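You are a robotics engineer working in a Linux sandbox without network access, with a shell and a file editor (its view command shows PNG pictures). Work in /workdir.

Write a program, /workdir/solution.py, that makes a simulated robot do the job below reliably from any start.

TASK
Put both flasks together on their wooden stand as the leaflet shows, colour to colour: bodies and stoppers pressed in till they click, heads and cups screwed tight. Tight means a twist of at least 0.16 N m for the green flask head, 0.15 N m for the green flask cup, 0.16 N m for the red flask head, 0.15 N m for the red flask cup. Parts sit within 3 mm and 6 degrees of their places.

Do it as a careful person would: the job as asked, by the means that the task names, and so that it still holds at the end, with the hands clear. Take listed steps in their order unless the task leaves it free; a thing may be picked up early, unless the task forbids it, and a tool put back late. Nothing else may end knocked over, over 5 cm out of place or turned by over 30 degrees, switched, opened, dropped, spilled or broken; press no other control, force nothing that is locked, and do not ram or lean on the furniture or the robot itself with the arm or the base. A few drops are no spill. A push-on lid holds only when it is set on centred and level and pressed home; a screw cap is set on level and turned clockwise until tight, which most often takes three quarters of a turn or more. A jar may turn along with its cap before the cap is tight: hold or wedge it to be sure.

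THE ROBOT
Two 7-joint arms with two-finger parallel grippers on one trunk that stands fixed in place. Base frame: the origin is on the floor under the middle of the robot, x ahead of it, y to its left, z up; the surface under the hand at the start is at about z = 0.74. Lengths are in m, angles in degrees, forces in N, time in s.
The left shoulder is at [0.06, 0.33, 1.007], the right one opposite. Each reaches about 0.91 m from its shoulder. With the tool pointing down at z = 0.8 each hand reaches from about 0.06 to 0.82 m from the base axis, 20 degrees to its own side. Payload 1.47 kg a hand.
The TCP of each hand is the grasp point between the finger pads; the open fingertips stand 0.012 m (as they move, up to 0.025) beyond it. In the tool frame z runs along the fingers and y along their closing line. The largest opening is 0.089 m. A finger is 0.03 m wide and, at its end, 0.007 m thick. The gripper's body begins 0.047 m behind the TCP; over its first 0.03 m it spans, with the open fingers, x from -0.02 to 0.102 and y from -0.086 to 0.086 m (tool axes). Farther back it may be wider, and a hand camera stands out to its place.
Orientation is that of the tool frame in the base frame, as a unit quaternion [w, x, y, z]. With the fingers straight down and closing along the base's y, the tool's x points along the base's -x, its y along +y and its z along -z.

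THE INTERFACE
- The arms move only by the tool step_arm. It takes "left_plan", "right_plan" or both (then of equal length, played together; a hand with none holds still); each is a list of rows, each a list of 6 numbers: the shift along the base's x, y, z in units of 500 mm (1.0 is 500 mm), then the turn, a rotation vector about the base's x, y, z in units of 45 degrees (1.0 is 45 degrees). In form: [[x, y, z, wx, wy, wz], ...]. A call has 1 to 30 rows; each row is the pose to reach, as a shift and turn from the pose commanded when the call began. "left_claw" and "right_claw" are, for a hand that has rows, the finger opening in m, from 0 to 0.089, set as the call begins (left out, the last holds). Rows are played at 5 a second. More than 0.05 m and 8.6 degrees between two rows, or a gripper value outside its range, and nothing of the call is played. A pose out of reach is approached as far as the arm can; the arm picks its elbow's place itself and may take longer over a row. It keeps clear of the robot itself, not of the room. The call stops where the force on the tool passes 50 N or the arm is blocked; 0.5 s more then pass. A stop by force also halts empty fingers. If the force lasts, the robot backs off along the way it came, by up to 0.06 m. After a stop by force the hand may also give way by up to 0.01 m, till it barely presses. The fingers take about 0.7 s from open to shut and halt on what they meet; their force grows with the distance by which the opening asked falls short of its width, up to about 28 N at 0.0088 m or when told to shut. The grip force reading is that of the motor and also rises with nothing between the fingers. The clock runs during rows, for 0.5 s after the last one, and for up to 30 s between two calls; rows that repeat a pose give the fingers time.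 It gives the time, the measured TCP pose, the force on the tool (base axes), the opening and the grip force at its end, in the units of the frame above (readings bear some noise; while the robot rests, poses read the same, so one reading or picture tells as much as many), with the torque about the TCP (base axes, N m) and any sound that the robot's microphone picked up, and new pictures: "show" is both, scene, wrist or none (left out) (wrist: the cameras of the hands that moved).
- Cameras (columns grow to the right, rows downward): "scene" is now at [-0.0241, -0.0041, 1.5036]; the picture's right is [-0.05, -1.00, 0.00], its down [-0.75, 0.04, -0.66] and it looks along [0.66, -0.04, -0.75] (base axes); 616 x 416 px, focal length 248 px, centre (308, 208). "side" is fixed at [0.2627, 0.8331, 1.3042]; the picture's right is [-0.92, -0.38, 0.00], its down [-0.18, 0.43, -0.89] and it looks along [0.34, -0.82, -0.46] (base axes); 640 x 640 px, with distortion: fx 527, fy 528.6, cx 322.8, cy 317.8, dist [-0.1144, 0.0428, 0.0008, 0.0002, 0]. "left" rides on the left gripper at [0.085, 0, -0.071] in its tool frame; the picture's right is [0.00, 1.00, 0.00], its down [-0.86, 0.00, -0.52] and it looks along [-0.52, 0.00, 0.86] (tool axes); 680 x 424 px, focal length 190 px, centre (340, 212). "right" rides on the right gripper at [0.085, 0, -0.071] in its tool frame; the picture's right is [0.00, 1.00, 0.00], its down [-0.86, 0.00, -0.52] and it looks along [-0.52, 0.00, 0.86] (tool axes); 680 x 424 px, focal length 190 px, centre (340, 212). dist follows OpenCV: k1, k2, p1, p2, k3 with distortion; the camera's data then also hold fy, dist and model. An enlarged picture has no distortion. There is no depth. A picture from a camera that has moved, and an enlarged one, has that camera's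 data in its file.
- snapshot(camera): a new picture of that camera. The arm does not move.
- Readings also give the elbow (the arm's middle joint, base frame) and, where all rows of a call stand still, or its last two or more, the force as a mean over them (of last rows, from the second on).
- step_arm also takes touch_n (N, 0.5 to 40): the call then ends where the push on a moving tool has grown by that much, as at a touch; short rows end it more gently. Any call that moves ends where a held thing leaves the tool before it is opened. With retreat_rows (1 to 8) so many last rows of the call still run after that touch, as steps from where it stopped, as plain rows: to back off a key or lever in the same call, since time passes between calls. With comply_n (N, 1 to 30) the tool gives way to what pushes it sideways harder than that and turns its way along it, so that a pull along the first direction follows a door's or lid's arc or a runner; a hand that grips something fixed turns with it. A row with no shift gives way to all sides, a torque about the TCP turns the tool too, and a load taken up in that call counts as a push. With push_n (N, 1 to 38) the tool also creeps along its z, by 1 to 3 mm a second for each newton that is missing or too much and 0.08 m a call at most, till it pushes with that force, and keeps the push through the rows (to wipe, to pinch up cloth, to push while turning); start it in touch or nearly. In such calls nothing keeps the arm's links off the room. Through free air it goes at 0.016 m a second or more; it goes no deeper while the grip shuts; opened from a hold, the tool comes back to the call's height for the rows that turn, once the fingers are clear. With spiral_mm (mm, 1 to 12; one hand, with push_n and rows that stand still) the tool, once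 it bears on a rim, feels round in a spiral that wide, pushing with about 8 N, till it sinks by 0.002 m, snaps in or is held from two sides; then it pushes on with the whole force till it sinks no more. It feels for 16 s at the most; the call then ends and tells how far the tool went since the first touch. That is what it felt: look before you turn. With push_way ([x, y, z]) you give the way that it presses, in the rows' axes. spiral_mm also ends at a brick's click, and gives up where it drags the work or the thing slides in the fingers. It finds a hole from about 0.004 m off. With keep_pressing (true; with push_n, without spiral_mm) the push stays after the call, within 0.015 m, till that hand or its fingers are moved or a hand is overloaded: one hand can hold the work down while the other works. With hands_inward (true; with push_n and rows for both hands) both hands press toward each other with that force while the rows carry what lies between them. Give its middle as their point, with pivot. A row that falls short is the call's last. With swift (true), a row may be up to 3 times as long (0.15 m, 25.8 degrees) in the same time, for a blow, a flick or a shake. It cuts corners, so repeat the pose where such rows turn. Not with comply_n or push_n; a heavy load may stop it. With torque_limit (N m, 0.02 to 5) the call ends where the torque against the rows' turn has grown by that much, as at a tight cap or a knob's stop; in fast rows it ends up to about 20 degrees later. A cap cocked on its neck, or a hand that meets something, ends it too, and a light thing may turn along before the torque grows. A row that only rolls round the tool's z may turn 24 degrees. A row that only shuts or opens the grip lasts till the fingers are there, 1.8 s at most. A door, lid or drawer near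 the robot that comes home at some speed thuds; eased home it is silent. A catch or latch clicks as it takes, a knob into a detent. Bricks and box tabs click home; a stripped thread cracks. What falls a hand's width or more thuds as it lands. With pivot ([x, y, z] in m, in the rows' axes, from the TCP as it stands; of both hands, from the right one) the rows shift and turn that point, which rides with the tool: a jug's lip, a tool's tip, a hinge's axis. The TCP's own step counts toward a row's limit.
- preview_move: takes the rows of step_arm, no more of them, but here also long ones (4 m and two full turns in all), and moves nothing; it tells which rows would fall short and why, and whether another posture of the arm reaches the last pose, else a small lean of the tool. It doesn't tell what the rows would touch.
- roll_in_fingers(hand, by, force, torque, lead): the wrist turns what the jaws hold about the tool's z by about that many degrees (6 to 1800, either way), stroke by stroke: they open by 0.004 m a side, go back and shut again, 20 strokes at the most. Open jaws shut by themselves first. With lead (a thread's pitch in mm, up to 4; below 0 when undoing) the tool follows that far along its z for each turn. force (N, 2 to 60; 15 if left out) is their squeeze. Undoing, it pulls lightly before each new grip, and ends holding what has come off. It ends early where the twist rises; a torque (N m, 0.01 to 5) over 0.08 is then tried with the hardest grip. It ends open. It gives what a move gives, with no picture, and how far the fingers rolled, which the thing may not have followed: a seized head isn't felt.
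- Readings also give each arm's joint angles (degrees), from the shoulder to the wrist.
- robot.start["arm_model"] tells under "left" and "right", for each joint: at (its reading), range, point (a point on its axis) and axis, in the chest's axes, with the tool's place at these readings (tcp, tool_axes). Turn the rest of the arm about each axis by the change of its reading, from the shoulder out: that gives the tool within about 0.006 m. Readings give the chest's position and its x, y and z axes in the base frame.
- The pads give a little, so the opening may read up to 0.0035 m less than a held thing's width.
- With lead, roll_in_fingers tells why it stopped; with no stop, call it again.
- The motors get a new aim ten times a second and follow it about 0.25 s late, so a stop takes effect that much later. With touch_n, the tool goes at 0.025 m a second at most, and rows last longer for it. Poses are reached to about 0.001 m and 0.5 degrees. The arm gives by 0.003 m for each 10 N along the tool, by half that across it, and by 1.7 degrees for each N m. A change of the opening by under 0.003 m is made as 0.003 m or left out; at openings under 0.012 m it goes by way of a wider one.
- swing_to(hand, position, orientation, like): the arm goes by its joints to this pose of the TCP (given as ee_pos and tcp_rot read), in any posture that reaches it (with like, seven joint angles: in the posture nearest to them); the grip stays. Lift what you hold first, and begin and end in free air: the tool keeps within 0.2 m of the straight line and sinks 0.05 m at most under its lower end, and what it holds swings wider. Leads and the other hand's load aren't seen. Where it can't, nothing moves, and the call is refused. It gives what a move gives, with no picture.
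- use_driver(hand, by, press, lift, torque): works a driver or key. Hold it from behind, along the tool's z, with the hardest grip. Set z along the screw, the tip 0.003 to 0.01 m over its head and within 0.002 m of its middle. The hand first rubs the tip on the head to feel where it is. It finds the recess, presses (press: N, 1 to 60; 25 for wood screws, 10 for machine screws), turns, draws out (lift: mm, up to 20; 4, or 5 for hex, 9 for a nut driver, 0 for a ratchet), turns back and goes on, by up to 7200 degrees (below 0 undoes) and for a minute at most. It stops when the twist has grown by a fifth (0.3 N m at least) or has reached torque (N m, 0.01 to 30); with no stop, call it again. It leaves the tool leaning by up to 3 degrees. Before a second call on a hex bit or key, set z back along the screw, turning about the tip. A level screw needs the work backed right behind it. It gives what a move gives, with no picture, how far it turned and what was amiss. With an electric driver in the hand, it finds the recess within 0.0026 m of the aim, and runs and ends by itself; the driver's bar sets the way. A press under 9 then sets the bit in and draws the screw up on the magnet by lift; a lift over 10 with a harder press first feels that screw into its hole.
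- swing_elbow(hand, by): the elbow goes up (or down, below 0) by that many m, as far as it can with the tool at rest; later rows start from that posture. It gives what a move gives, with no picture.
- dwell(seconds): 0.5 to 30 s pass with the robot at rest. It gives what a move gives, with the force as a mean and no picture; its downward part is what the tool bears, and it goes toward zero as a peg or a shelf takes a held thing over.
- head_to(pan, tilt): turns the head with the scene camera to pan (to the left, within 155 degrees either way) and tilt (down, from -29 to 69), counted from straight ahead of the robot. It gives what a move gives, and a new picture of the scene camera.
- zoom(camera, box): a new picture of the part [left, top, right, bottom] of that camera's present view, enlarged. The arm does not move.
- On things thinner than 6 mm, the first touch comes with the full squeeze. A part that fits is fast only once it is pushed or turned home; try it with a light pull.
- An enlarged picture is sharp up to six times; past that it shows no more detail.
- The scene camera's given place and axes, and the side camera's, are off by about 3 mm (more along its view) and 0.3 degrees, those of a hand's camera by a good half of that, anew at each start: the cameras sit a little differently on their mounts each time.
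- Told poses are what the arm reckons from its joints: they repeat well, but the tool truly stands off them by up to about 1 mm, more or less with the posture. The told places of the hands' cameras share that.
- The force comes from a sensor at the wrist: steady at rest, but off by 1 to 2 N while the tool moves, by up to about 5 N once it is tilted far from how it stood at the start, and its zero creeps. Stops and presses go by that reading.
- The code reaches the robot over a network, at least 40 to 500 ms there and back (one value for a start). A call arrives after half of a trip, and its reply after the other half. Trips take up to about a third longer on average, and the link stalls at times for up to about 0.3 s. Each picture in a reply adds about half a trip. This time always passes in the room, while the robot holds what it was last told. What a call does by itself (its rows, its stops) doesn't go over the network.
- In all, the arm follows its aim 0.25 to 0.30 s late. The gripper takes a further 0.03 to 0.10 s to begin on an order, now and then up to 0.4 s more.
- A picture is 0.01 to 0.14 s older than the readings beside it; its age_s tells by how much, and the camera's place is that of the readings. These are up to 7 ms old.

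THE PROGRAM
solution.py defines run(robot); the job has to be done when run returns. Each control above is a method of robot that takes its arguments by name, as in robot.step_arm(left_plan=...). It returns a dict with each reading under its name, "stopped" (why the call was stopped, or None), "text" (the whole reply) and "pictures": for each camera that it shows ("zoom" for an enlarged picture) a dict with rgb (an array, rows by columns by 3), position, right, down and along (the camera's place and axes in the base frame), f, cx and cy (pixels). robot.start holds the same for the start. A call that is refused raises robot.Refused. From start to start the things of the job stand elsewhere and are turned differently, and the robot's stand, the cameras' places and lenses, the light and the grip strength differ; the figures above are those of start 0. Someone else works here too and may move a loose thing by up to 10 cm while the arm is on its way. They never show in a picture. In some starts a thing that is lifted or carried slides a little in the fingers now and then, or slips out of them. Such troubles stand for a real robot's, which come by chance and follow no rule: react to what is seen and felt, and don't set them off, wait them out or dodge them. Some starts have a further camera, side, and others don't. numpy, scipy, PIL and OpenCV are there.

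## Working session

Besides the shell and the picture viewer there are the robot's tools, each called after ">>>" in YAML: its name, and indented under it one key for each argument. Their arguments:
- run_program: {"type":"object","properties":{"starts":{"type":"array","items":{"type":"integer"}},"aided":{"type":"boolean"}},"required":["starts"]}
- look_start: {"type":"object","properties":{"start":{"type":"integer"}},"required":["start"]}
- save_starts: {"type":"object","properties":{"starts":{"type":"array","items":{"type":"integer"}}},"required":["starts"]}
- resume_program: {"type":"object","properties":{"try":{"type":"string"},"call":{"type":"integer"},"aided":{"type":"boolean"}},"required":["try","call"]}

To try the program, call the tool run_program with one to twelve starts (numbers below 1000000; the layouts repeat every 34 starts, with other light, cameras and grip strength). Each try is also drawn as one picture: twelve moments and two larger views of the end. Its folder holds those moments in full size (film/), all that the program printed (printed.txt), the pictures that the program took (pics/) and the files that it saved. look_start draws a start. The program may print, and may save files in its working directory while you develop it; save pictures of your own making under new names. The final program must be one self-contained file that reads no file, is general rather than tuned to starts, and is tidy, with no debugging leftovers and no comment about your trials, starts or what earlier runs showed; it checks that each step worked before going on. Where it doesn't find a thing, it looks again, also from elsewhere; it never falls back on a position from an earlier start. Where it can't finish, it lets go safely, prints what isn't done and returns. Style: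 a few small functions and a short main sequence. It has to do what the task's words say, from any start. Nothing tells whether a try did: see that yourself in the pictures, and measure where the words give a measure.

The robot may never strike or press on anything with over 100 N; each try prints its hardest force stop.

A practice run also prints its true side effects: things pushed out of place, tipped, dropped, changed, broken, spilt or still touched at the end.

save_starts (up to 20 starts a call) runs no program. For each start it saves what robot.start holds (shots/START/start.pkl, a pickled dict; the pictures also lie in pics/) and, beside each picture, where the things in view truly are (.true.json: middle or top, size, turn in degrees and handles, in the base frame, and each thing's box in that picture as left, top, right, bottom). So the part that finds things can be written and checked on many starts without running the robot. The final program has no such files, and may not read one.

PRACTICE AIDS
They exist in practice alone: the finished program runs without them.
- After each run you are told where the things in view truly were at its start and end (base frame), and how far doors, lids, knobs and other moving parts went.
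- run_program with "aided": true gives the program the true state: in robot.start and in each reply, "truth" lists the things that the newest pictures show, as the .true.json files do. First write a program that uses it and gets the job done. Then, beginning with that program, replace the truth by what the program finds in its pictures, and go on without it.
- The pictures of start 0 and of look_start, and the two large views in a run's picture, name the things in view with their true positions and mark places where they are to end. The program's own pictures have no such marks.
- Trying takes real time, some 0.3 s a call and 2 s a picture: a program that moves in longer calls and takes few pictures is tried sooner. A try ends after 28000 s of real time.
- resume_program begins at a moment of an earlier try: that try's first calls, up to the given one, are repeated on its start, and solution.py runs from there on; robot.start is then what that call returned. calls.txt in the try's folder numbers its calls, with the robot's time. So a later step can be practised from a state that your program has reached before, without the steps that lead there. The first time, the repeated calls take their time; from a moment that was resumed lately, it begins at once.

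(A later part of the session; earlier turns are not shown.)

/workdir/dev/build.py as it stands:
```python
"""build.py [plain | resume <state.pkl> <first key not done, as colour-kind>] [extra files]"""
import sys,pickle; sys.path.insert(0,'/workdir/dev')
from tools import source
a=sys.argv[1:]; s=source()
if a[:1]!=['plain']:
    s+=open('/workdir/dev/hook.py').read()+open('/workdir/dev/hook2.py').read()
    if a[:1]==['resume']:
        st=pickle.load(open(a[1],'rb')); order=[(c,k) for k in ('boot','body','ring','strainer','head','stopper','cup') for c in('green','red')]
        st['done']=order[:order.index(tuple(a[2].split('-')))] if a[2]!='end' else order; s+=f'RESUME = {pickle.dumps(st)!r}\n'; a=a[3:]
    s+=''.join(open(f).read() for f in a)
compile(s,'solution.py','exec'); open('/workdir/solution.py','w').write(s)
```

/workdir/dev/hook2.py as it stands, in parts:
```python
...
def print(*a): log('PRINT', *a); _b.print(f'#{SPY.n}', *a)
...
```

```bash
cd /workdir; grep -n "green cup" runs/035_start101/log.txt | cut -c1-170 | head -30; python3 dev/build.py plain; wc -l solution.py; awk 'length>120' solution.py; grep -n -i "open(\|pickle\|truth\|debug\|todo\|trial\|start [0-9]" solution.py; python3 -m pyflakes solution.py 2>&1 | head; cat src/b_vision.py
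```

```text
339:  mount green cup (after #271, t797)
340:  pick green cup green cup (after #271, t797)
344:   #274 inspect green cup [84.5 82.4 76.2 74.4 71.7] moved [1.6 2.7 2.8] [ 759.8 -206.4  763.2] t16.3 ERR [1.8 2.6 2.2] t15
351:PRINT green cup: the fingers did not get hold of it
354:  mount green cup (after #281, t816)
365:     green cup [ 760.6 -207.4  759.7] t12.4 ERR [ 0.6 -0.4 -0.3] t14
367:  pick green cup green cup (after #295, t831)
371:   #298 inspect green cup [82.8 82.1 78.7 77.8 71.2] moved [ 0.7 -1.7  2.7] [ 761.3 -209.1  762.5] t16.7 ERR [ 1.3 -2.1  2.5] t14
380:PRINT green cup: it slipped out of the fingers
383:  mount green cup (after #306, t852)
394:     green cup [ 704.4 -315.8  773. ] t89.9 ERR [ 0.4 -0.8  0. ] t90
396:  pick green cup green cup (after #321, t868)
400:   #324 inspect green cup [99.3 99.  71.4 61.7 49.9] moved [-1.   1.5  0.2] [ 703.5 -314.3  773.2] t89.2 ERR [-0.5  0.7  0.2] t90
411:   #333 locate green cup 1.06 moved [-0.4  0.7 -0.8] [401.9  50.6 778.7] t0.4 ERR [-1.1  0.6 -0.3] t1
418:  pick green cup green cup (after #339, t906)
422:   #342 inspect green cup [101.8 101.5 100.8  97.3  76.2] moved [ 1.  -0.1  0.4] [403.9  50.6 755.1] t0.1 ERR [-0.1  0.6  0.1] t0
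431:   #349 locate green cup 0.83 moved [-0.9 -0.2 -0.6] [602.5  20.5 949.2] t0.1 ERR [-0.5  0.5 -0.8] t1
436:  screw green cup (after #353, t927)
447:   #364 locate green cup 0.84 moved [ 1.7 -0.9 -0.6] [604.8  19.3 922.2] t0.9 ERR [ 0.8  0.3 -0.8] t0
451:  in_place left green cup (after #367, t1011)
453:   #369 locate green cup 0.81 moved [ 1.3 -0.3 -1.3] [604.5  19.9 916. ] t0.9 ERR [ 0.5 -0.1 -1. ] t0
527:  in_place left green cup (after #430, t1186)
529:   #432 locate green cup 0.80 moved [ 1.  -0.1 -1.3] [604.2  20.1 916. ] t0.9 ERR [ 0.2  0.1 -1. ] t0
531:   #434 locate green cup 0.81 moved [ 1.  -0.1 -1.3] [604.1  20.1 915.9] t0.9 ERR [ 0.1  0.1 -1.1] t0
533:   #437 locate green cup 0.82 moved [ 1.1 -0.1 -1.4] [604.3  20.1 915.9] t1.0 ERR [ 0.3  0.1 -1.1] t0
540:   #444 locate green cup 0.85 moved [ 1.8 -0.3 -1.2] [605.   19.9 916. ] t0.8 ERR [ 1.  -0.1 -1. ] t0
1411 solution.py
python3.13: No module named pyflakes
# ---------------------------------------------------------------- vision

class View:
    """A picture with its camera, its colour masks (-1 to 1) and its edges. `screens` stand in the view."""

    def __init__(self, picture, pose, screens):
        self.pose, self.eye, self.screens = pose, pose[:3, 3], screens
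        self.focal, self.centre = picture['f'], np.array([picture['cx'], picture['cy']]) - 0.5
        self.size = np.array(picture['rgb'].shape[1::-1])
        log = cv2.GaussianBlur(np.log(picture['rgb'].astype(np.float32) + 15), (0, 0), 0.8)
        red, green, blue = cv2.split(log)
        self.paint = {'red': np.clip((red - 1.6 * green + 0.6 * blue - 0.27) / 0.1, -1, 1),
                      'green': np.clip((green - 0.65 * red - 0.35 * blue - 0.16) / 0.06, -1, 1)}
        log += log - log.mean(2, keepdims=True)
        across, down = cv2.Sobel(log, -1, 1, 0) / 8, cv2.Sobel(log, -1, 0, 1) / 8
        self.tensor = np.dstack([(across ** 2 - down ** 2).mean(2), (2 * across * down).mean(2)])

    def project(self, points):
        local = (points - self.eye) @ self.pose[:3, :3]
        return self.centre + self.focal * local[..., :2] / np.maximum(local[..., 2:], MM)

    def point(self, pixel, height):
        ray = self.pose[:3, :3] @ np.append((pixel - self.centre) / self.focal, 1)
        return self.eye + ray * (height - self.eye[2]) / min(ray[2], -0.05)

    def shows(self, points, things):
        pixels = self.project(points)
        seen = np.all((pixels > 2) & (pixels < self.size - 3), axis=-1)
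        for thing in self.screens + things:
            seen &= thing.cast(self.eye, points - self.eye) > 1
        return seen

    def near(self, things, point, radius):
        """Those of the things that may overlap, in the picture, a ball about the point."""
        ray, own = unit(point - self.eye), radius / norm(point - self.eye)
        return [t for t in things if norm(unit(t.middle - self.eye) - ray) < own + size(t) / norm(t.middle - self.eye)]

    def colour(self, colour, points, others):
        """The colour mask along the rays to the points; 0 where that tells nothing about what is there."""
        known = self.shows(points, [other for other in others if other.colour != colour])
        for other in others:
            if other.colour == colour:
                known &= np.isinf(other.cast(self.eye, points - self.eye))
        return sample(self.paint[colour], self.project(points)) * known

    def edges(self, pixels, normals, reach):
        """Offsets and strengths (0 to 1) of the edges that cross each normal within `reach` pixels."""
        offsets = np.arange(-reach - 1.0, reach + 2)
        tensor = sample(self.tensor, pixels[:, None] + normals[:, None] * offsets[:, None])
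        nx, ny = normals.T[..., None]
        slope = np.sqrt(np.maximum(tensor[..., 0] * (nx * nx - ny * ny) + tensor[..., 1] * 2 * nx * ny, 0))
        before, here, after = slope[:, :-2], slope[:, 1:-1], slope[:, 2:]
        peak = (here > before) & (here >= after)
        exact = offsets[1:-1] + peak * (after - before) / (2 * np.abs(2 * here - before - after) + 1e-9)
        return exact, peak * here ** 2 / (here ** 2 + 0.02 ** 2)

    def blobs(self, colour, known, level=0.0):
        """The place of each patch of the colour that no known part accounts for, taken to lie on the table."""
        mask = np.uint8(self.paint[colour] > level)
        for part in known:
            if part.colour == colour:
                grown = part.skin() + 5 * MM * unit(part.skin() - part.middle)
                cv2.fillConvexPoly(mask, cv2.convexHull(np.int32(self.project(grown).clip(-1e4, 1e4))), 0)
        _, _, stats, centres = cv2.connectedComponentsWithStats(mask)
        for area, centre in zip(stats[1:, cv2.CC_STAT_AREA], centres[1:]):
            place = self.point(centre, STAND)
            if np.sqrt(area) * ((place - self.eye) @ self.pose[:3, 2]) / self.focal > 9 * MM:
                yield place


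def sample(image, pixels):
    return cv2.remap(image, pixels.astype(np.float32), None, cv2.INTER_LINEAR)


def size(part):
    return np.hypot(part.shape.radius, part.shape.height / 2)


def outline(part, view, others):
    """The part's visible contour points, their pixels, their normals there, and which are on its silhouette."""
    lines, crisp = part.shape.contours((view.eye - part.foot) @ part.pose[:3, :3])
    points, tangents, outward = lines @ part.pose[:3, :3].T
    points = points + part.foot
    beside = points + 0.15 * MM * outward
    own = part.cast(view.eye, beside - view.eye)
    seen = view.shows(beside, others) & np.where(crisp, own > 1, np.isinf(own))
    pixels = view.project(points[seen])
    along = unit(view.project(points[seen] + 0.1 * MM * tangents[seen]) - pixels)
    return points[seen], pixels, along[:, ::-1] * (1, -1), np.isinf(own[seen])


def fit(part, view, others, play, reach):
    """Moves the part onto the picture's edges; returns how well they bear out its silhouette and its inner rims.

    `play` is how far off it may be: sideways and in height (mm), and about its x and y (degrees).
    """
    stiffness = np.diag(1 / np.square([play[0] * MM, play[0] * MM, play[1] * MM, play[2], play[3]]))
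    others, moved = view.near(others, part.middle, size(part)), np.zeros(5)
    for width in np.geomspace(reach, 0.3 * MM, 5):
        points, pixels, normals, outer = outline(part, view, others)
        if len(points) < 12:
            return 0
        hinges = part.pose[:3, :2].T
        motions = [X, Y, Z] + [np.radians(np.cross(hinge, points - part.middle)) for hinge in hinges]
        slopes = np.column_stack([np.sum((view.project(points + 1e-5 * m) - pixels) * normals, 1) / 1e-5
                                  for m in motions])
        sigma = max(width * view.focal / ((part.middle - view.eye) @ view.pose[:3, 2]), 0.6)
        offsets, strengths = view.edges(pixels, normals, int(2.5 * sigma) + 1)
        step = np.zeros(5)
        for _ in range(6):
            support = strengths * np.exp(-0.5 * ((offsets - (slopes @ step)[:, None]) / sigma) ** 2)
            weights = support / (support.sum(1, keepdims=True) + 0.3) / (3 * sigma) ** 2
            step = np.linalg.solve(stiffness + slopes.T @ (slopes * weights.sum(1, keepdims=True)),
                                   slopes.T @ (weights * offsets).sum(1) - stiffness @ moved)
        moved += step
        part.pose = shift(step[:3]) @ about(part.middle, turn(step[3:] @ hinges)) @ part.pose
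    support = support.max(1)
    return (support[outer].sum() / 2 + np.sum(support[~outer] - 0.27)) / max(outer.sum(), len(points) / 3)


class Patch:
    """The colour mask round a place, on a grid that faces the camera, for trying silhouettes against it."""

    def __init__(self, part, view, others, slack):
        self.step, self.eye, self.centre = size(part) / 24, view.eye, part.middle
        self.slack = int(slack / self.step)
        self.blur = 1 + 2 * round(1.2 * norm(self.centre - self.eye) / view.focal / self.step)
        self.axes = swing(Z, unit(self.centre - self.eye))[:3, :2].T
        ticks = np.arange(-30 - self.slack, 31 + self.slack) * self.step
        points = self.centre + np.stack(np.meshgrid(ticks, ticks), -1) @ self.axes
        self.rays = (points - self.eye)[self.slack:self.slack + 61, self.slack:self.slack + 61]
        self.mask = view.colour(part.colour, points, view.near(others, self.centre, ticks[-1]))

    def match(self, part):
        """How well the part's silhouette fits at best (1: coloured inside, plain around), and the part moved there."""
        hits = part.hits(self.eye, self.rays)
        inside = np.float32(np.isfinite(hits.min(-1)) & part.shape.painted[hits.argmin(-1)])
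        fringe = cv2.dilate(inside, np.ones((self.blur, self.blur)))
        around = cv2.dilate(fringe, np.ones((5, 5))) - fringe
        template = (inside / (inside.sum() + 1) - around / (around.sum() + 1)) / 2
        _, score, _, peak = cv2.minMaxLoc(cv2.matchTemplate(self.mask, template, cv2.TM_CCORR))
        step = self.step * norm(part.middle - self.eye) / norm(self.centre - self.eye)
        return score, part.at(shift(np.subtract(peak, self.slack) * step @ self.axes) @ part.pose)


def attitudes(part):
    """The ways in which a part may rest, each as (tilt, play about its x and y, how unusual that is)."""
    yield 0, (0.3, 0.3), 0
    if part.kind in ('boot', 'ring', 'head', 'cup'):
        yield 16, (8, 8), 0.12
    for tilt in part.shape.rests[1:]:
        usual = part.kind == 'stopper' or part.kind in ('body', 'strainer') and tilt < 180
        yield tilt, (0.3, 0.3) if tilt == 180 else (10, 6), 0.05 if usual else 0.2


def headings(part, tilt):
    """The part, tilted so about its middle, in all directions."""
    count = 1 if tilt % 180 == 0 else 6 if tilt < 30 else 24 if part.kind == 'body' else 12
    poses = shift(part.middle) @ turn(Z, np.arange(count) * 360 / count) @ turn(Y, tilt)
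    return [part.at(pose @ shift(-Z * part.shape.height / 2)) for pose in poses]


def measure(part, view, others, play, reach=3 * MM):
    """Fits the part and rates the outcome: about 1 if it is what, and where, it is taken to be."""
    edges = fit(part, view, others, play, reach)
    if part.kind == 'ring':
        aim_ring(part, view, others)
    return edges + 0.4 * Patch(part, view, others, 0).match(part)[0]


def aim_ring(ring, view, others):
    """Turns the ring's x onto its loop; says whether the loop was seen."""
    rim, yaws = ring.shape.radius / MM, np.arange(360)
    wire = [(rim + out, side * 8, 4.5) for out in range(3, 14, 2) for side in (-1, 1)]
    wire += [(rim + 15.5, across, 4.5) for across in range(-6, 7, 2)]
    points = carry(ring.pose @ turn(Z, yaws), np.array(wire) * MM)
    scores = np.maximum(view.colour(ring.colour, points, [ring] + view.near(others, ring.middle, 0.045)), 0).mean(1)
    offsets = wrap(yaws - scores.argmax())
    weights = np.maximum(scores - 0.7 * scores.max(), 0) * (np.abs(offsets) < 10)
    if scores.max() > 0.3:
        ring.pose = ring.pose @ turn(Z, scores.argmax() + np.average(offsets, weights=weights))
    return scores.max() > 0.3
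```

```bash
cd /workdir; sed -n 339,382p runs/035_start101/log.txt | cut -c1-190
```

```text
  mount green cup (after #271, t797)
  pick green cup green cup (after #271, t797)
    #272 preview right every row is in reach
   plan right direct=False cost 21 pitch 30 tilt 16 yaw -2 gap 9 roomy=True 0.4s
    #273 t802 step_ r plan=15 claw=0.066 [ 753.7 -209.4  851.7] F [ 0.7 -0.3 -0.4] Tz 0.01 w 65.5 J [11 42 -1 81 -4 41 15] 
   #274 inspect green cup [84.5 82.4 76.2 74.4 71.7] moved [1.6 2.7 2.8] [ 759.8 -206.4  763.2] t16.3 ERR [1.8 2.6 2.2] t15
    #275 preview right every row is in reach
   plan right direct=False cost 27 pitch 15 tilt 4 yaw -44 gap 9 roomy=True 0.2s
    #276 t805 step_ r plan=10 claw=0.066 [ 759.5 -207.9  847.4] F [ 0.3  0.2 -0.3] Tz 0.00 w 65.5 J [11 57 -5 52  8 69 50] 
    #277 t809 step_ r plan=3 touch_n=5 [ 759.8 -207.9  778.2] F [ 0.4 -0.2 -0.3] Tz 0.01 w 65.5 J [11 61 -4 55  8 61 49] 
    #278 t810 step_ r plan=1 claw=0.0 [ 759.8 -207.9  778.4] F [ 0.6 -0.1 -0.1] Tz 0.01 w 51.1 J [11 61 -4 55  8 61 49] 
    #279 t812 step_ r plan=1 claw=0.066 [ 759.8 -207.9  778.3] F [ 0.5  0.  -0.2] Tz 0.01 w 65.9 J [11 61 -4 55  8 61 49] 
PRINT green cup: the fingers did not get hold of it
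    #280 t814 step_ r plan=8 [ 713.4 -215.3 1022.6] F [0.5 0.1 0. ] Tz 0.00 w 65.9 J [12 41 -5 50  7 86 51] 
    #281 t816 swing r [ 329.8 -419.8 1029.9] F [ 0.8  0.  -0.4] Tz 0.01 w 65.9 J [ -4 -40 -11 140  -7  79 -11] 
  mount green cup (after #281, t816)
  search (after #281, t816)
    #282 t818 step_ l plan=1 claw=0.089 [ 330.3  420.1 1030. ] F [-0.2 -0.9  0.6] Tz 0.00 w 88.7 J [ -4 -39 -11 140  -7  79 -11] 
    #283 t819 swing l [ 482.9   80.2 1070.3] F [ 0.6 -1.6  1.1] Tz 0.10 w 88.7 J [ -4 -20  36 126  -6  45  37] 
    #286 t822 swing l [ 482.8  400.5 1070.3] F [ 0.  -0.9  1.4] Tz 0.05 w 88.7 J [  0 -32 -10 140   0  42 -10] 
    #288 t823 swing l [ 330.7  420.5 1030.1] F [-0.2 -0.9  0.1] Tz 0.00 w 88.7 J [ -4 -40 -11 140  -7  79 -11] 
    #289 t824 step_ r plan=1 claw=0.089 [ 330.2 -419.7 1030.2] F [ 0.4  0.2 -0.2] Tz 0.00 w 88.7 J [ -4 -40 -11 140  -7  79 -11] 
    #290 t826 swing r [ 482.7 -159.7 1069.8] F [ 0.8  0.1 -0.7] Tz -0.01 w 88.7 J [ -1 -27  24 134  -1  43  24] 
    #293 t829 swing r [ 483.2 -478.9 1070.1] F [ 0.9 -0.1 -0.5] Tz 0.01 w 88.7 J [  0 -28 -21 136   1  42 -21] 
    #295 t831 swing r [ 330.3 -419.6 1030.4] F [0.5 0.  0. ] Tz 0.00 w 88.7 J [ -4 -40 -10 140  -7  79 -11] 
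   identify 2 views; missing
     green cup [ 760.6 -207.4  759.7] t12.4 ERR [ 0.6 -0.4 -0.3] t14
     red cup [626.6 145.  764.1] t0.1 ERR [-0.4  2.   0.1] t0
  pick green cup green cup (after #295, t831)
    #296 preview right every row is in reach
   plan right direct=False cost 22 pitch 30 tilt 18 yaw 1 gap 9 roomy=True 0.5s
    #297 t837 step_ r plan=15 claw=0.066 [ 756.1 -208.4  849.4] F [ 0.8 -0.1 -0.3] Tz 0.00 w 65.9 J [11 42  0 82 -4 39 12] 
   #298 inspect green cup [82.8 82.1 78.7 77.8 71.2] moved [ 0.7 -1.7  2.7] [ 761.3 -209.1  762.5] t16.7 ERR [ 1.3 -2.1  2.5] t14
    #299 preview right every row is in reach
   plan right direct=False cost 30 pitch 30 tilt 14 yaw 38 gap 9 roomy=True 0.3s
    #300 t840 step_ r plan=9 claw=0.066 [ 758.3 -209.6  852.5] F [ 0.6 -0.2 -0.4] Tz 0.02 w 65.9 J [  1  44  11  77  -6  45 -27] 
    #301 t844 step_ r plan=3 touch_n=5 [ 757.7 -209.6  783.2] F [ 0.6  0.  -0.6] Tz 0.01 w 65.9 J [  2  50  10  78  -7  38 -26] 
    #302 t845 step_ r plan=1 claw=0.0 [ 757.8 -209.7  783.3] F [ 0.8 -0.2 -0.4] Tz 0.01 w 49.6 J [  2  50  10  78  -7  38 -26] 
  put_down right (after #302, t845)
    #303 preview right every row is in reach
    #304 t848 step_ r plan=17 [ 757.6 -210.1  971.5] F [ 0.6  0.1 -0.7] Tz 0.00 w 0.0 J [  2  39  12  66  -5  61 -26] STOP stopped in row 5 (right hand): the held thing left the tool;
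PRINT green cup: it slipped out of the fingers
    #305 t849 step_ r plan=5 [ 757.  -209.9 1028. ] F [ 0.8 -0.1 -0.4] Tz 0.01 w 0.0 J [  2  39  12  56  -5  71 -26] 
    #306 t852 swing r [ 330.3 -420.3 1029.9] F [ 0.8  0.1 -0.7] Tz 0.01 w 0.0 J [ -4 -40 -11 140  -7  79 -11] 
```

>>> run_program:
  starts: [110,111,112,113,114,115,116,117,118,119,120,121]

```text
start 110: the program ran to its end; ended at 1199 s after 513 calls; force stops 0; side effects: none; picture: runs/036_start110/film.png
truly, at the start (base frame, m): green flask boot middle [0.468, 0.139, 0.759], turned -81.0 degrees; green carry ring middle [0.482, -0.282, 0.753], turned -178.0 degrees; small tea strainer middle [0.573, -0.369, 0.771], turned -163.0 degrees; red flask boot middle [0.4, -0.053, 0.75], turned 159.0 degrees; red carry ring middle [0.483, 0.28, 0.753], turned 26.0 degrees; large tea strainer middle [0.726, 0.341, 0.771], turned 93.0 degrees; green flask body middle [0.715, 0.229, 0.773], turned -63.0 degrees; green flask head middle [0.634, 0.261, 0.768], turned -177.0 degrees; green spout stopper middle [0.637, 0.378, 0.758], turned 156.0 degrees; green flask cup middle [0.669, -0.383, 0.764], turned -66.0 degrees; red flask body middle [0.722, -0.234, 0.776], turned 71.0 degrees; red flask head middle [0.61, -0.23, 0.768], turned 23.0 degrees; red spout stopper middle [0.636, -0.143, 0.758], turned -81.0 degrees; red flask cup middle [0.609, 0.176, 0.764], turned 52.0 degrees; flask stand middle [0.603, 0.01, 0.758], turned -90.0 degrees; flask kit board middle [0.603, 0.01, 0.747], turned -90.0 degrees
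truly, at the end (base frame, m): green flask boot middle [0.603, 0.07, 0.771], turned -104.0 degrees; green carry ring middle [0.603, 0.078, 0.869], turned 92.0 degrees; small tea strainer middle [0.603, 0.069, 0.875], turned -127.0 degrees; red flask boot middle [0.603, -0.05, 0.771], turned 121.0 degrees; red carry ring middle [0.602, -0.058, 0.887], turned -93.0 degrees; large tea strainer middle [0.603, -0.05, 0.893], turned 25.0 degrees; green flask body middle [0.603, 0.07, 0.826], turned 71.0 degrees; green flask head middle [0.603, 0.07, 0.894], turned 161.0 degrees; green spout stopper middle [0.603, 0.07, 0.914], turned 131.0 degrees; green flask cup middle [0.603, 0.07, 0.917], turned -24.0 degrees; red flask body middle [0.603, -0.05, 0.835], turned -94.0 degrees; red flask head middle [0.603, -0.05, 0.912], turned 47.0 degrees; red spout stopper middle [0.603, -0.05, 0.932], turned 149.0 degrees; red flask cup middle [0.603, -0.05, 0.935], turned 58.0 degrees
Both flasks are put together.

start 111: the program ran to its end; ended at 1310 s after 617 calls; force stops 0; side effects: none; picture: runs/036_start111/film.png
truly, at the start (base frame, m): green flask boot middle [0.468, 0.203, 0.759], turned 176.0 degrees; green carry ring middle [0.387, -0.149, 0.744], turned 118.0 degrees; small tea strainer middle [0.627, -0.382, 0.757], turned -175.0 degrees; red flask boot middle [0.456, 0.001, 0.757], turned -98.0 degrees; red carry ring middle [0.555, 0.315, 0.753], turned -161.0 degrees; large tea strainer middle [0.715, 0.172, 0.771], turned -67.0 degrees; green flask body middle [0.726, 0.252, 0.773], turned -162.0 degrees; green flask head middle [0.68, 0.45, 0.768], turned -13.0 degrees; green spout stopper middle [0.63, 0.36, 0.758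], turned -161.0 degrees; green flask cup middle [0.741, -0.13, 0.764], turned -144.0 degrees; red flask body middle [0.717, -0.03, 0.776], turned 165.0 degrees; red flask head middle [0.742, -0.245, 0.768], turned 108.0 degrees; red spout stopper middle [0.717, -0.313, 0.758], turned 30.0 degrees; red flask cup middle [0.634, 0.224, 0.764], turned 147.0 degrees; flask stand middle [0.603, 0.06, 0.758], turned -90.0 degrees; flask kit board middle [0.603, 0.06, 0.747], turned -90.0 degrees
truly, at the end (base frame, m): green flask boot middle [0.603, 0.12, 0.771], turned 157.0 degrees; green carry ring middle [0.603, 0.128, 0.869], turned 90.0 degrees; small tea strainer middle [0.603, 0.119, 0.875], turned -149.0 degrees; red flask boot middle [0.603, 0.0, 0.771], turned -81.0 degrees; red carry ring middle [0.603, -0.008, 0.887], turned -91.0 degrees; large tea strainer middle [0.603, 0.001, 0.893], turned -95.0 degrees; green flask body middle [0.603, 0.12, 0.826], turned -8.0 degrees; green flask head middle [0.603, 0.12, 0.894], turned -30.0 degrees; green spout stopper middle [0.603, 0.12, 0.914], turned -177.0 degrees; green flask cup middle [0.603, 0.12, 0.917], turned -104.0 degrees; red flask body middle [0.603, 0.0, 0.835], turned 113.0 degrees; red flask head middle [0.603, 0.0, 0.912], turned 129.0 degrees; red spout stopper middle [0.603, 0.0, 0.932], turned 66.0 degrees; red flask cup middle [0.603, 0.0, 0.935], turned 111.0 degrees
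red boot: the fingers did not get hold of it
Both flasks are put together.

start 112: the program ran to its end; ended at 1193 s after 555 calls; force stops 0; side effects: none; picture: runs/036_start112/film.png
truly, at the start (base frame, m): green flask boot middle [0.457, 0.187, 0.758], turned -135.0 degrees; green carry ring middle [0.484, -0.096, 0.753], turned 51.0 degrees; small tea strainer middle [0.603, -0.391, 0.771], turned -90.0 degrees; red flask boot middle [0.301, -0.104, 0.75], turned 139.0 degrees; red carry ring middle [0.508, 0.332, 0.753], turned -122.0 degrees; large tea strainer middle [0.695, 0.149, 0.771], turned 21.0 degrees; green flask body middle [0.676, 0.322, 0.773], turned -50.0 degrees; green flask head middle [0.603, 0.223, 0.768], turned -90.0 degrees; green spout stopper middle [0.584, 0.342, 0.758], turned 4.0 degrees; green flask cup middle [0.662, -0.28, 0.764], turned -77.0 degrees; red flask body middle [0.709, -0.006, 0.776], turned -148.0 degrees; red flask head middle [0.685, -0.388, 0.768], turned -153.0 degrees; red spout stopper middle [0.699, -0.117, 0.758], turned 29.0 degrees; red flask cup middle [0.603, 0.135, 0.764], turned -90.0 degrees; flask stand middle [0.603, -0.04, 0.758], turned -90.0 degrees; flask kit board middle [0.603, -0.04, 0.747], turned -90.0 degrees
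truly, at the end (base frame, m): green flask boot middle [0.604, 0.019, 0.771], turned -104.0 degrees; green carry ring middle [0.604, 0.028, 0.869], turned 90.0 degrees; small tea strainer middle [0.604, 0.02, 0.875], turned -54.0 degrees; red flask boot middle [0.603, -0.1, 0.771], turned 115.0 degrees; red carry ring middle [0.603, -0.108, 0.887], turned -91.0 degrees; large tea strainer middle [0.604, -0.101, 0.893], turned -13.0 degrees; green flask body middle [0.604, 0.019, 0.826], turned 113.0 degrees; green flask head middle [0.604, 0.019, 0.894], turned -117.0 degrees; green spout stopper middle [0.604, 0.019, 0.914], turned -25.0 degrees; green flask cup middle [0.604, 0.019, 0.917], turned -40.0 degrees; red flask body middle [0.603, -0.1, 0.835], turned 11.0 degrees; red flask head middle [0.603, -0.1, 0.912], turned -130.0 degrees; red spout stopper middle [0.603, -0.1, 0.932], turned 53.0 degrees; red flask cup middle [0.603, -0.1, 0.935], turned -107.0 degrees
Both flasks are put together.

start 113: the program ran to its end; ended at 1547 s after 673 calls; force stops 0; side effects: none; picture: runs/036_start113/film.png
truly, at the start (base frame, m): green flask boot middle [0.401, 0.192, 0.75], turned -147.0 degrees; green carry ring middle [0.534, -0.193, 0.753], turned 36.0 degrees; small tea strainer middle [0.783, -0.328, 0.771], turned 18.0 degrees; red flask boot middle [0.449, -0.097, 0.75], turned -136.0 degrees; red carry ring middle [0.54, 0.425, 0.751], turned -53.0 degrees; large tea strainer middle [0.723, 0.374, 0.771], turned -62.0 degrees; green flask body middle [0.758, 0.245, 0.773], turned -139.0 degrees; green flask head middle [0.675, 0.296, 0.768], turned 25.0 degrees; green spout stopper middle [0.682, 0.486, 0.749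], turned -128.0 degrees; green flask cup middle [0.763, -0.054, 0.764], turned 87.0 degrees; red flask body middle [0.758, -0.223, 0.776], turned 87.0 degrees; red flask head middle [0.705, -0.386, 0.768], turned -172.0 degrees; red spout stopper middle [0.687, -0.194, 0.758], turned -89.0 degrees; red flask cup middle [0.655, 0.214, 0.764], turned -130.0 degrees; flask stand middle [0.653, 0.01, 0.758], turned -90.0 degrees; flask kit board middle [0.653, 0.01, 0.747], turned -90.0 degrees
truly, at the end (base frame, m): green flask boot middle [0.653, 0.071, 0.771], turned -167.0 degrees; green carry ring middle [0.653, 0.079, 0.869], turned 90.0 degrees; small tea strainer middle [0.653, 0.071, 0.875], turned 39.0 degrees; red flask boot middle [0.652, -0.049, 0.771], turned -105.0 degrees; red carry ring middle [0.652, -0.057, 0.887], turned -90.0 degrees; large tea strainer middle [0.653, -0.048, 0.893], turned -77.0 degrees; green flask body middle [0.653, 0.071, 0.826], turned 47.0 degrees; green flask head middle [0.653, 0.071, 0.894], turned 10.0 degrees; green spout stopper middle [0.653, 0.071, 0.914], turned -180.0 degrees; green flask cup middle [0.653, 0.071, 0.917], turned 84.0 degrees; red flask body middle [0.652, -0.049, 0.835], turned -19.0 degrees; red flask head middle [0.652, -0.049, 0.912], turned -140.0 degrees; red spout stopper middle [0.652, -0.049, 0.932], turned -59.0 degrees; red flask cup middle [0.652, -0.049, 0.935], turned -147.0 degrees
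red body: it slipped out of the fingers
green strainer: the fingers did not get hold of it
Both flasks are put together.

start 114: the program ran to its end; ended at 1285 s after 584 calls; force stops 0; side effects: none; picture: runs/036_start114/film.png
truly, at the start (base frame, m): green flask boot middle [0.446, -0.189, 0.755], turned -145.0 degrees; green carry ring middle [0.455, -0.424, 0.752], turned 16.0 degrees; small tea strainer middle [0.612, -0.536, 0.757], turned 0.0 degrees; red flask boot middle [0.46, -0.309, 0.758], turned 122.0 degrees; red carry ring middle [0.382, 0.168, 0.744], turned -64.0 degrees; large tea strainer middle [0.678, 0.196, 0.771], turned 127.0 degrees; green flask body middle [0.72, 0.113, 0.773], turned -130.0 degrees; green flask head middle [0.629, 0.355, 0.759], turned -76.0 degrees; green spout stopper middle [0.66, 0.101, 0.758], turned 53.0 degrees; green flask cup middle [0.719, -0.162, 0.764], turned -62.0 degrees; red flask body middle [0.677, -0.422, 0.776], turned 133.0 degrees; red flask head middle [0.597, -0.273, 0.768], turned 10.0 degrees; red spout stopper middle [0.674, -0.323, 0.758], turned -5.0 degrees; red flask cup middle [0.598, 0.106, 0.764], turned 88.0 degrees; flask stand middle [0.603, -0.09, 0.758], turned -90.0 degrees; flask kit board middle [0.603, -0.09, 0.747], turned -90.0 degrees
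truly, at the end (base frame, m): green flask boot middle [0.604, -0.031, 0.771], turned -178.0 degrees; green carry ring middle [0.604, -0.022, 0.869], turned 90.0 degrees; small tea strainer middle [0.604, -0.031, 0.875], turned -49.0 degrees; red flask boot middle [0.604, -0.151, 0.771], turned 163.0 degrees; red carry ring middle [0.604, -0.159, 0.887], turned -93.0 degrees; large tea strainer middle [0.603, -0.151, 0.893], turned 88.0 degrees; green flask body middle [0.604, -0.031, 0.826], turned 16.0 degrees; green flask head middle [0.604, -0.031, 0.894], turned -108.0 degrees; green spout stopper middle [0.604, -0.031, 0.914], turned 21.0 degrees; green flask cup middle [0.604, -0.031, 0.917], turned -28.0 degrees; red flask body middle [0.604, -0.151, 0.835], turned -85.0 degrees; red flask head middle [0.604, -0.151, 0.912], turned -5.0 degrees; red spout stopper middle [0.604, -0.151, 0.932], turned 9.0 degrees; red flask cup middle [0.604, -0.151, 0.935], turned 103.0 degrees
Both flasks are put together.

start 115: the program ran to its end; ended at 1200 s after 586 calls; force stops 0; side effects: none; picture: runs/036_start115/film.png
truly, at the start (base frame, m): green flask boot middle [0.49, 0.222, 0.759], turned 170.0 degrees; green carry ring middle [0.304, -0.101, 0.744], turned 98.0 degrees; small tea strainer middle [0.6, -0.205, 0.771], turned -12.0 degrees; red flask boot middle [0.492, 0.007, 0.759], turned -148.0 degrees; red carry ring middle [0.478, 0.405, 0.753], turned 149.0 degrees; large tea strainer middle [0.734, 0.375, 0.771], turned -120.0 degrees; green flask body middle [0.695, 0.173, 0.773], turned 178.0 degrees; green flask head middle [0.667, 0.527, 0.759], turned 29.0 degrees; green spout stopper middle [0.665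, 0.303, 0.758], turned 161.0 degrees; green flask cup middle [0.726, -0.05, 0.764], turned -83.0 degrees; red flask body middle [0.712, -0.204, 0.776], turned 149.0 degrees; red flask head middle [0.695, -0.322, 0.768], turned -37.0 degrees; red spout stopper middle [0.777, -0.112, 0.749], turned 62.0 degrees; red flask cup middle [0.609, 0.337, 0.764], turned -5.0 degrees; flask stand middle [0.603, 0.06, 0.758], turned -90.0 degrees; flask kit board middle [0.603, 0.06, 0.747], turned -90.0 degrees
truly, at the end (base frame, m): green flask boot middle [0.605, 0.12, 0.771], turned 150.0 degrees; green carry ring middle [0.605, 0.129, 0.869], turned 91.0 degrees; small tea strainer middle [0.605, 0.12, 0.875], turned 23.0 degrees; red flask boot middle [0.604, 0.0, 0.771], turned -179.0 degrees; red carry ring middle [0.604, -0.009, 0.887], turned -90.0 degrees; large tea strainer middle [0.604, 0.0, 0.893], turned 156.0 degrees; green flask body middle [0.605, 0.12, 0.826], turned 29.0 degrees; green flask head middle [0.605, 0.12, 0.894], turned 9.0 degrees; green spout stopper middle [0.605, 0.12, 0.914], turned 140.0 degrees; green flask cup middle [0.605, 0.12, 0.917], turned -47.0 degrees; red flask body middle [0.604, 0.0, 0.835], turned 125.0 degrees; red flask head middle [0.604, 0.0, 0.912], turned -4.0 degrees; red spout stopper middle [0.604, 0.0, 0.932], turned 15.0 degrees; red flask cup middle [0.604, 0.0, 0.935], turned -30.0 degrees
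Both flasks are put together.

start 116: the program ran to its end; ended at 1479 s after 612 calls; force stops 0; side effects: none; picture: runs/036_start116/film.png
truly, at the start (base frame, m): green flask boot middle [0.448, 0.07, 0.75], turned 101.0 degrees; green carry ring middle [0.534, -0.451, 0.753], turned 68.0 degrees; small tea strainer middle [0.702, -0.451, 0.771], turned 129.0 degrees; red flask boot middle [0.52, -0.254, 0.759], turned 147.0 degrees; red carry ring middle [0.531, 0.221, 0.753], turned 149.0 degrees; large tea strainer middle [0.785, 0.168, 0.771], turned -84.0 degrees; green flask body middle [0.739, 0.308, 0.773], turned -86.0 degrees; green flask head middle [0.653, 0.173, 0.768], turned -90.0 degrees; green spout stopper middle [0.664, 0.293, 0.758], turned 13.0 degrees; green flask cup middle [0.76, -0.183, 0.764], turned 114.0 degrees; red flask body middle [0.737, -0.381, 0.776], turned -159.0 degrees; red flask head middle [0.635, -0.34, 0.768], turned -124.0 degrees; red spout stopper middle [0.721, -0.292, 0.758], turned -3.0 degrees; red flask cup middle [0.749, 0.094, 0.764], turned 55.0 degrees; flask stand middle [0.653, -0.09, 0.758], turned -90.0 degrees; flask kit board middle [0.653, -0.09, 0.747], turned -90.0 degrees
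truly, at the end (base frame, m): green flask boot middle [0.654, -0.03, 0.771], turned 70.0 degrees; green carry ring middle [0.654, -0.022, 0.869], turned 91.0 degrees; small tea strainer middle [0.654, -0.031, 0.875], turned 153.0 degrees; red flask boot middle [0.654, -0.149, 0.771], turned 166.0 degrees; red carry ring middle [0.654, -0.158, 0.887], turned -89.0 degrees; large tea strainer middle [0.654, -0.149, 0.893], turned -120.0 degrees; green flask body middle [0.654, -0.03, 0.826], turned -117.0 degrees; green flask head middle [0.654, -0.03, 0.894], turned -118.0 degrees; green spout stopper middle [0.654, -0.03, 0.914], turned -12.0 degrees; green flask cup middle [0.654, -0.03, 0.917], turned 133.0 degrees; red flask body middle [0.654, -0.149, 0.835], turned 136.0 degrees; red flask head middle [0.654, -0.149, 0.912], turned -105.0 degrees; red spout stopper middle [0.654, -0.149, 0.932], turned 9.0 degrees; red flask cup middle [0.654, -0.149, 0.935], turned 17.0 degrees
Both flasks are put together.

start 117: the program ran to its end; ended at 1277 s after 560 calls; force stops 0; side effects: none; picture: runs/036_start117/film.png
truly, at the start (base frame, m): green flask boot middle [0.513, 0.185, 0.759], turned -90.0 degrees; green carry ring middle [0.476, -0.268, 0.753], turned -79.0 degrees; small tea strainer middle [0.637, -0.351, 0.771], turned -22.0 degrees; red flask boot middle [0.438, -0.063, 0.755], turned 43.0 degrees; red carry ring middle [0.459, 0.354, 0.753], turned -157.0 degrees; large tea strainer middle [0.693, 0.273, 0.771], turned -90.0 degrees; green flask body middle [0.622, 0.28, 0.773], turned 69.0 degrees; green flask head middle [0.698, 0.335, 0.768], turned -170.0 degrees; green spout stopper middle [0.659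, 0.438, 0.749], turned 18.0 degrees; green flask cup middle [0.675, -0.279, 0.764], turned -146.0 degrees; red flask body middle [0.581, -0.248, 0.776], turned 50.0 degrees; red flask head middle [0.694, -0.159, 0.768], turned 17.0 degrees; red spout stopper middle [0.725, -0.072, 0.758], turned 174.0 degrees; red flask cup middle [0.681, 0.18, 0.764], turned 57.0 degrees; flask stand middle [0.603, 0.01, 0.758], turned -90.0 degrees; flask kit board middle [0.603, 0.01, 0.747], turned -90.0 degrees
truly, at the end (base frame, m): green flask boot middle [0.604, 0.071, 0.771], turned -117.0 degrees; green carry ring middle [0.604, 0.08, 0.869], turned 88.0 degrees; small tea strainer middle [0.604, 0.071, 0.875], turned 12.0 degrees; red flask boot middle [0.603, -0.05, 0.771], turned 9.0 degrees; red carry ring middle [0.602, -0.058, 0.887], turned -92.0 degrees; large tea strainer middle [0.603, -0.05, 0.893], turned -167.0 degrees; green flask body middle [0.604, 0.071, 0.826], turned 156.0 degrees; green flask head middle [0.604, 0.071, 0.894], turned 125.0 degrees; green spout stopper middle [0.604, 0.071, 0.914], turned -8.0 degrees; green flask cup middle [0.604, 0.071, 0.917], turned -105.0 degrees; red flask body middle [0.603, -0.05, 0.835], turned -87.0 degrees; red flask head middle [0.603, -0.05, 0.912], turned 48.0 degrees; red spout stopper middle [0.603, -0.05, 0.932], turned -174.0 degrees; red flask cup middle [0.603, -0.05, 0.935], turned 25.0 degrees
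Both flasks are put together.

start 118: the program ran to its end; ended at 1196 s after 600 calls; force stops 0; side effects: none; picture: runs/036_start118/film.png
truly, at the start (base frame, m): green flask boot middle [0.44, 0.056, 0.755], turned 1.0 degrees; green carry ring middle [0.533, -0.515, 0.753], turned -50.0 degrees; small tea strainer middle [0.635, -0.595, 0.757], turned -4.0 degrees; red flask boot middle [0.422, -0.286, 0.75], turned -1.0 degrees; red carry ring middle [0.514, 0.179, 0.753], turned -33.0 degrees; large tea strainer middle [0.706, -0.025, 0.771], turned -3.0 degrees; green flask body middle [0.693, 0.035, 0.811], turned -90.0 degrees; green flask head middle [0.665, 0.194, 0.768], turned -16.0 degrees; green spout stopper middle [0.632, 0.248, 0.758], turned 83.0 degrees; green flask cup middle [0.59, -0.418, 0.764], turned -103.0 degrees; red flask body middle [0.702, -0.16, 0.776], turned 101.0 degrees; red flask head middle [0.739, -0.394, 0.768], turned -154.0 degrees; red spout stopper middle [0.704, -0.495, 0.758], turned -156.0 degrees; red flask cup middle [0.622, 0.046, 0.764], turned 89.0 degrees; flask stand middle [0.603, -0.14, 0.758], turned -90.0 degrees; flask kit board middle [0.603, -0.14, 0.747], turned -90.0 degrees
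truly, at the end (base frame, m): green flask boot middle [0.604, -0.078, 0.771], turned 25.0 degrees; green carry ring middle [0.604, -0.07, 0.869], turned 91.0 degrees; small tea strainer middle [0.604, -0.079, 0.875], turned -15.0 degrees; red flask boot middle [0.604, -0.198, 0.771], turned 9.0 degrees; red carry ring middle [0.603, -0.206, 0.887], turned -92.0 degrees; large tea strainer middle [0.604, -0.198, 0.893], turned 16.0 degrees; green flask body middle [0.604, -0.078, 0.826], turned -126.0 degrees; green flask head middle [0.604, -0.078, 0.894], turned -38.0 degrees; green spout stopper middle [0.604, -0.078, 0.914], turned 52.0 degrees; green flask cup middle [0.604, -0.078, 0.917], turned -75.0 degrees; red flask body middle [0.604, -0.198, 0.835], turned 157.0 degrees; red flask head middle [0.604, -0.198, 0.912], turned -144.0 degrees; red spout stopper middle [0.604, -0.198, 0.932], turned -146.0 degrees; red flask cup middle [0.604, -0.198, 0.935], turned 86.0 degrees
red body: it is no longer where it was
Both flasks are put together.

start 119: the program ran to its end; ended at 1227 s after 609 calls; force stops 0; side effects: none; picture: runs/036_start119/film.png
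truly, at the start (base frame, m): green flask boot middle [0.485, 0.189, 0.759], turned -68.0 degrees; green carry ring middle [0.401, -0.08, 0.744], turned 50.0 degrees; small tea strainer middle [0.64, -0.2, 0.771], turned -107.0 degrees; red flask boot middle [0.505, -0.276, 0.759], turned -77.0 degrees; red carry ring middle [0.538, 0.336, 0.753], turned 79.0 degrees; large tea strainer middle [0.677, 0.518, 0.762], turned -93.0 degrees; green flask body middle [0.634, 0.382, 0.773], turned 151.0 degrees; green flask head middle [0.727, 0.326, 0.768], turned 177.0 degrees; green spout stopper middle [0.729, 0.491, 0.749], turned -89.0 degrees; green flask cup middle [0.644, -0.113, 0.764], turned -143.0 degrees; red flask body middle [0.717, 0.047, 0.776], turned -170.0 degrees; red flask head middle [0.737, -0.137, 0.768], turned 70.0 degrees; red spout stopper middle [0.753, -0.215, 0.752], turned 125.0 degrees; red flask cup middle [0.64, 0.279, 0.764], turned 96.0 degrees; flask stand middle [0.603, 0.06, 0.758], turned -90.0 degrees; flask kit board middle [0.603, 0.06, 0.747], turned -90.0 degrees
truly, at the end (base frame, m): green flask boot middle [0.603, 0.119, 0.771], turned -86.0 degrees; green carry ring middle [0.603, 0.127, 0.869], turned 90.0 degrees; small tea strainer middle [0.603, 0.118, 0.875], turned -70.0 degrees; red flask boot middle [0.603, 0.0, 0.771], turned -45.0 degrees; red carry ring middle [0.603, -0.008, 0.887], turned -89.0 degrees; large tea strainer middle [0.603, 0.001, 0.893], turned -130.0 degrees; green flask body middle [0.603, 0.119, 0.826], turned 170.0 degrees; green flask head middle [0.603, 0.119, 0.894], turned -159.0 degrees; green spout stopper middle [0.603, 0.119, 0.914], turned 137.0 degrees; green flask cup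 middle [0.603, 0.119, 0.917], turned -109.0 degrees; red flask body middle [0.603, 0.0, 0.835], turned 116.0 degrees; red flask head middle [0.603, 0.0, 0.912], turned 102.0 degrees; red spout stopper middle [0.603, 0.0, 0.932], turned -158.0 degrees; red flask cup middle [0.603, 0.0, 0.935], turned 75.0 degrees
Both flasks are put together.

start 120: the program ran to its end; ended at 1431 s after 716 calls; force stops 0; side effects: none; picture: runs/036_start120/film.png
truly, at the start (base frame, m): green flask boot middle [0.459, 0.126, 0.758], turned -95.0 degrees; green carry ring middle [0.341, -0.206, 0.744], turned 71.0 degrees; small tea strainer middle [0.662, -0.218, 0.771], turned 129.0 degrees; red flask boot middle [0.459, -0.193, 0.758], turned 67.0 degrees; red carry ring middle [0.495, 0.307, 0.753], turned -150.0 degrees; large tea strainer middle [0.723, 0.241, 0.771], turned 99.0 degrees; green flask body middle [0.726, 0.153, 0.773], turned 6.0 degrees; green flask head middle [0.587, 0.256, 0.768], turned 134.0 degrees; green spout stopper middle [0.591, 0.134, 0.758], turned -146.0 degrees; green flask cup middle [0.756, -0.092, 0.761], turned -142.0 degrees; red flask body middle [0.675, -0.331, 0.776], turned -65.0 degrees; red flask head middle [0.603, -0.303, 0.768], turned -90.0 degrees; red spout stopper middle [0.693, 0.012, 0.758], turned 172.0 degrees; red flask cup middle [0.693, 0.309, 0.764], turned 2.0 degrees; folded yellow t-shirt middle [0.658, 0.828, 0.778], turned -89.0 degrees; folded yellow t-shirt middle [0.662, 0.831, 0.758], turned -91.0 degrees
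truly, at the end (base frame, m): green flask boot middle [0.604, 0.021, 0.771], turned -64.0 degrees; green carry ring middle [0.605, 0.029, 0.869], turned 91.0 degrees; small tea strainer middle [0.605, 0.021, 0.875], turned 162.0 degrees; red flask boot middle [0.604, -0.099, 0.771], turned 28.0 degrees; red carry ring middle [0.604, -0.107, 0.887], turned -90.0 degrees; large tea strainer middle [0.605, -0.098, 0.893], turned 98.0 degrees; green flask body middle [0.604, 0.021, 0.826], turned -73.0 degrees; green flask head middle [0.604, 0.021, 0.894], turned 103.0 degrees; green spout stopper middle [0.604, 0.021, 0.914], turned -180.0 degrees; green flask cup middle [0.604, 0.021, 0.917], turned -174.0 degrees; red flask body middle [0.604, -0.099, 0.835], turned -128.0 degrees; red flask head middle [0.604, -0.099, 0.912], turned -56.0 degrees; red spout stopper middle [0.604, -0.099, 0.932], turned 151.0 degrees; red flask cup middle [0.604, -0.099, 0.935], turned -26.0 degrees
red body: it slipped out of the fingers
red strainer: the fingers did not get hold of it
Both flasks are put together.

start 121: the program ran to its end; ended at 1569 s after 660 calls; force stops 0; side effects: none; picture: runs/036_start121/film.png
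truly, at the start (base frame, m): green flask boot middle [0.524, 0.243, 0.759], turned 56.0 degrees; green carry ring middle [0.459, -0.01, 0.744], turned 81.0 degrees; small tea strainer middle [0.67, -0.048, 0.771], turned 30.0 degrees; red flask boot middle [0.415, -0.184, 0.75], turned -26.0 degrees; red carry ring middle [0.547, 0.451, 0.753], turned -169.0 degrees; large tea strainer middle [0.72, 0.453, 0.771], turned 10.0 degrees; green flask body middle [0.73, 0.294, 0.773], turned 76.0 degrees; green flask head middle [0.722, 0.564, 0.759], turned -81.0 degrees; green spout stopper middle [0.788, 0.307, 0.758], turned 18.0 degrees; green flask cup middle [0.807, 0.014, 0.761], turned -27.0 degrees; red flask body middle [0.807, -0.221, 0.775], turned 3.0 degrees; red flask head middle [0.646, -0.127, 0.768], turned -156.0 degrees; red spout stopper middle [0.656, -0.298, 0.752], turned 178.0 degrees; red flask cup middle [0.639, 0.414, 0.764], turned -66.0 degrees; flask stand middle [0.653, 0.11, 0.758], turned -90.0 degrees; flask kit board middle [0.653, 0.11, 0.747], turned -90.0 degrees
truly, at the end (base frame, m): green flask boot middle [0.653, 0.169, 0.771], turned 65.0 degrees; green carry ring middle [0.652, 0.177, 0.869], turned 89.0 degrees; small tea strainer middle [0.652, 0.168, 0.875], turned 121.0 degrees; red flask boot middle [0.653, 0.049, 0.771], turned -36.0 degrees; red carry ring middle [0.653, 0.041, 0.887], turned -90.0 degrees; large tea strainer middle [0.652, 0.05, 0.893], turned -5.0 degrees; green flask body middle [0.653, 0.169, 0.826], turned 66.0 degrees; green flask head middle [0.653, 0.169, 0.894], turned -68.0 degrees; green spout stopper middle [0.653, 0.169, 0.914], turned 4.0 degrees; green flask cup middle [0.653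, 0.169, 0.917], turned 40.0 degrees; red flask body middle [0.653, 0.049, 0.835], turned 79.0 degrees; red flask head middle [0.653, 0.049, 0.912], turned -125.0 degrees; red spout stopper middle [0.653, 0.049, 0.932], turned -76.0 degrees; red flask cup middle [0.653, 0.049, 0.935], turned -82.0 degrees
red stopper: it slipped out of the fingers
green cup: the fingers did not get hold of it
green cup: the fingers met something on the way to it
Both flasks are put together.
```

```bash
cd /workdir; cp solution.py /tmp/solution_036.py; ls runs/036_start110 runs/036_start110/film; grep -n "roll_in" runs/036_start110/calls.txt | cut -c1-420; sed -n 100,104p runs/036_start110/calls.txt | cut -c1-300; python3 - <<'EOF'
from PIL import Image, ImageDraw
W=Image.new('RGB',(4*420,3*380))
for i,s in enumerate(range(110,122)):
    im=Image.open(f'/workdir/runs/036_start{s}/film.png').convert('RGB')
    t=im.crop((640-320,600,640,1000)) if False else im.crop((0,600,640,1000))
    import glob
    f=sorted(glob.glob(f'/workdir/runs/036_start{s}/film/*'))
    if i==0: print(f, [Image.open(x).size for x in f])
EOF
```

```text
runs/036_start110:
calls.txt
film
film.png
pics
printed.txt
solution.py

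runs/036_start110/film:
00_0s.png
01_36s.png
02_62s.png
03_123s.png
04_177s.png
05_252s.png
06_317s.png
07_439s.png
08_649s.png
09_874s.png
10_1007s.png
11_1199s.png
303:303 613.5 s roll_in_fingers
340:340 744.6 s roll_in_fingers
443:443 1007.2 s roll_in_fingers
480:480 1142.1 s roll_in_fingers
100 188.2 s step_arm
101 188.5 s zoom
102 189.4 s preview_move
103 191.8 s step_arm
104 195.7 s step_arm
['/workdir/runs/036_start110/film/00_0s.png', '/workdir/runs/036_start110/film/01_36s.png', '/workdir/runs/036_start110/film/02_62s.png', '/workdir/runs/036_start110/film/03_123s.png', '/workdir/runs/036_start110/film/04_177s.png', '/workdir/runs/036_start110/film/05_252s.png', '/workdir/runs/036_start110/film/06_317s.png', '/workdir/runs/036_start110/film/07_439s.png', '/workdir/runs/036_start110/film/08_649s.png', '/workdir/runs/036_start110/film/09_874s.png', '/workdir/runs/036_start110/film/10_1007s.png', '/workdir/runs/036_start110/film/11_1199s.png'] [(640, 400), (640, 400), (640, 400), (640, 400), (640, 400), (640, 400), (640, 400), (640, 400), (640, 400), (640, 400), (640, 400), (640, 400)]
```

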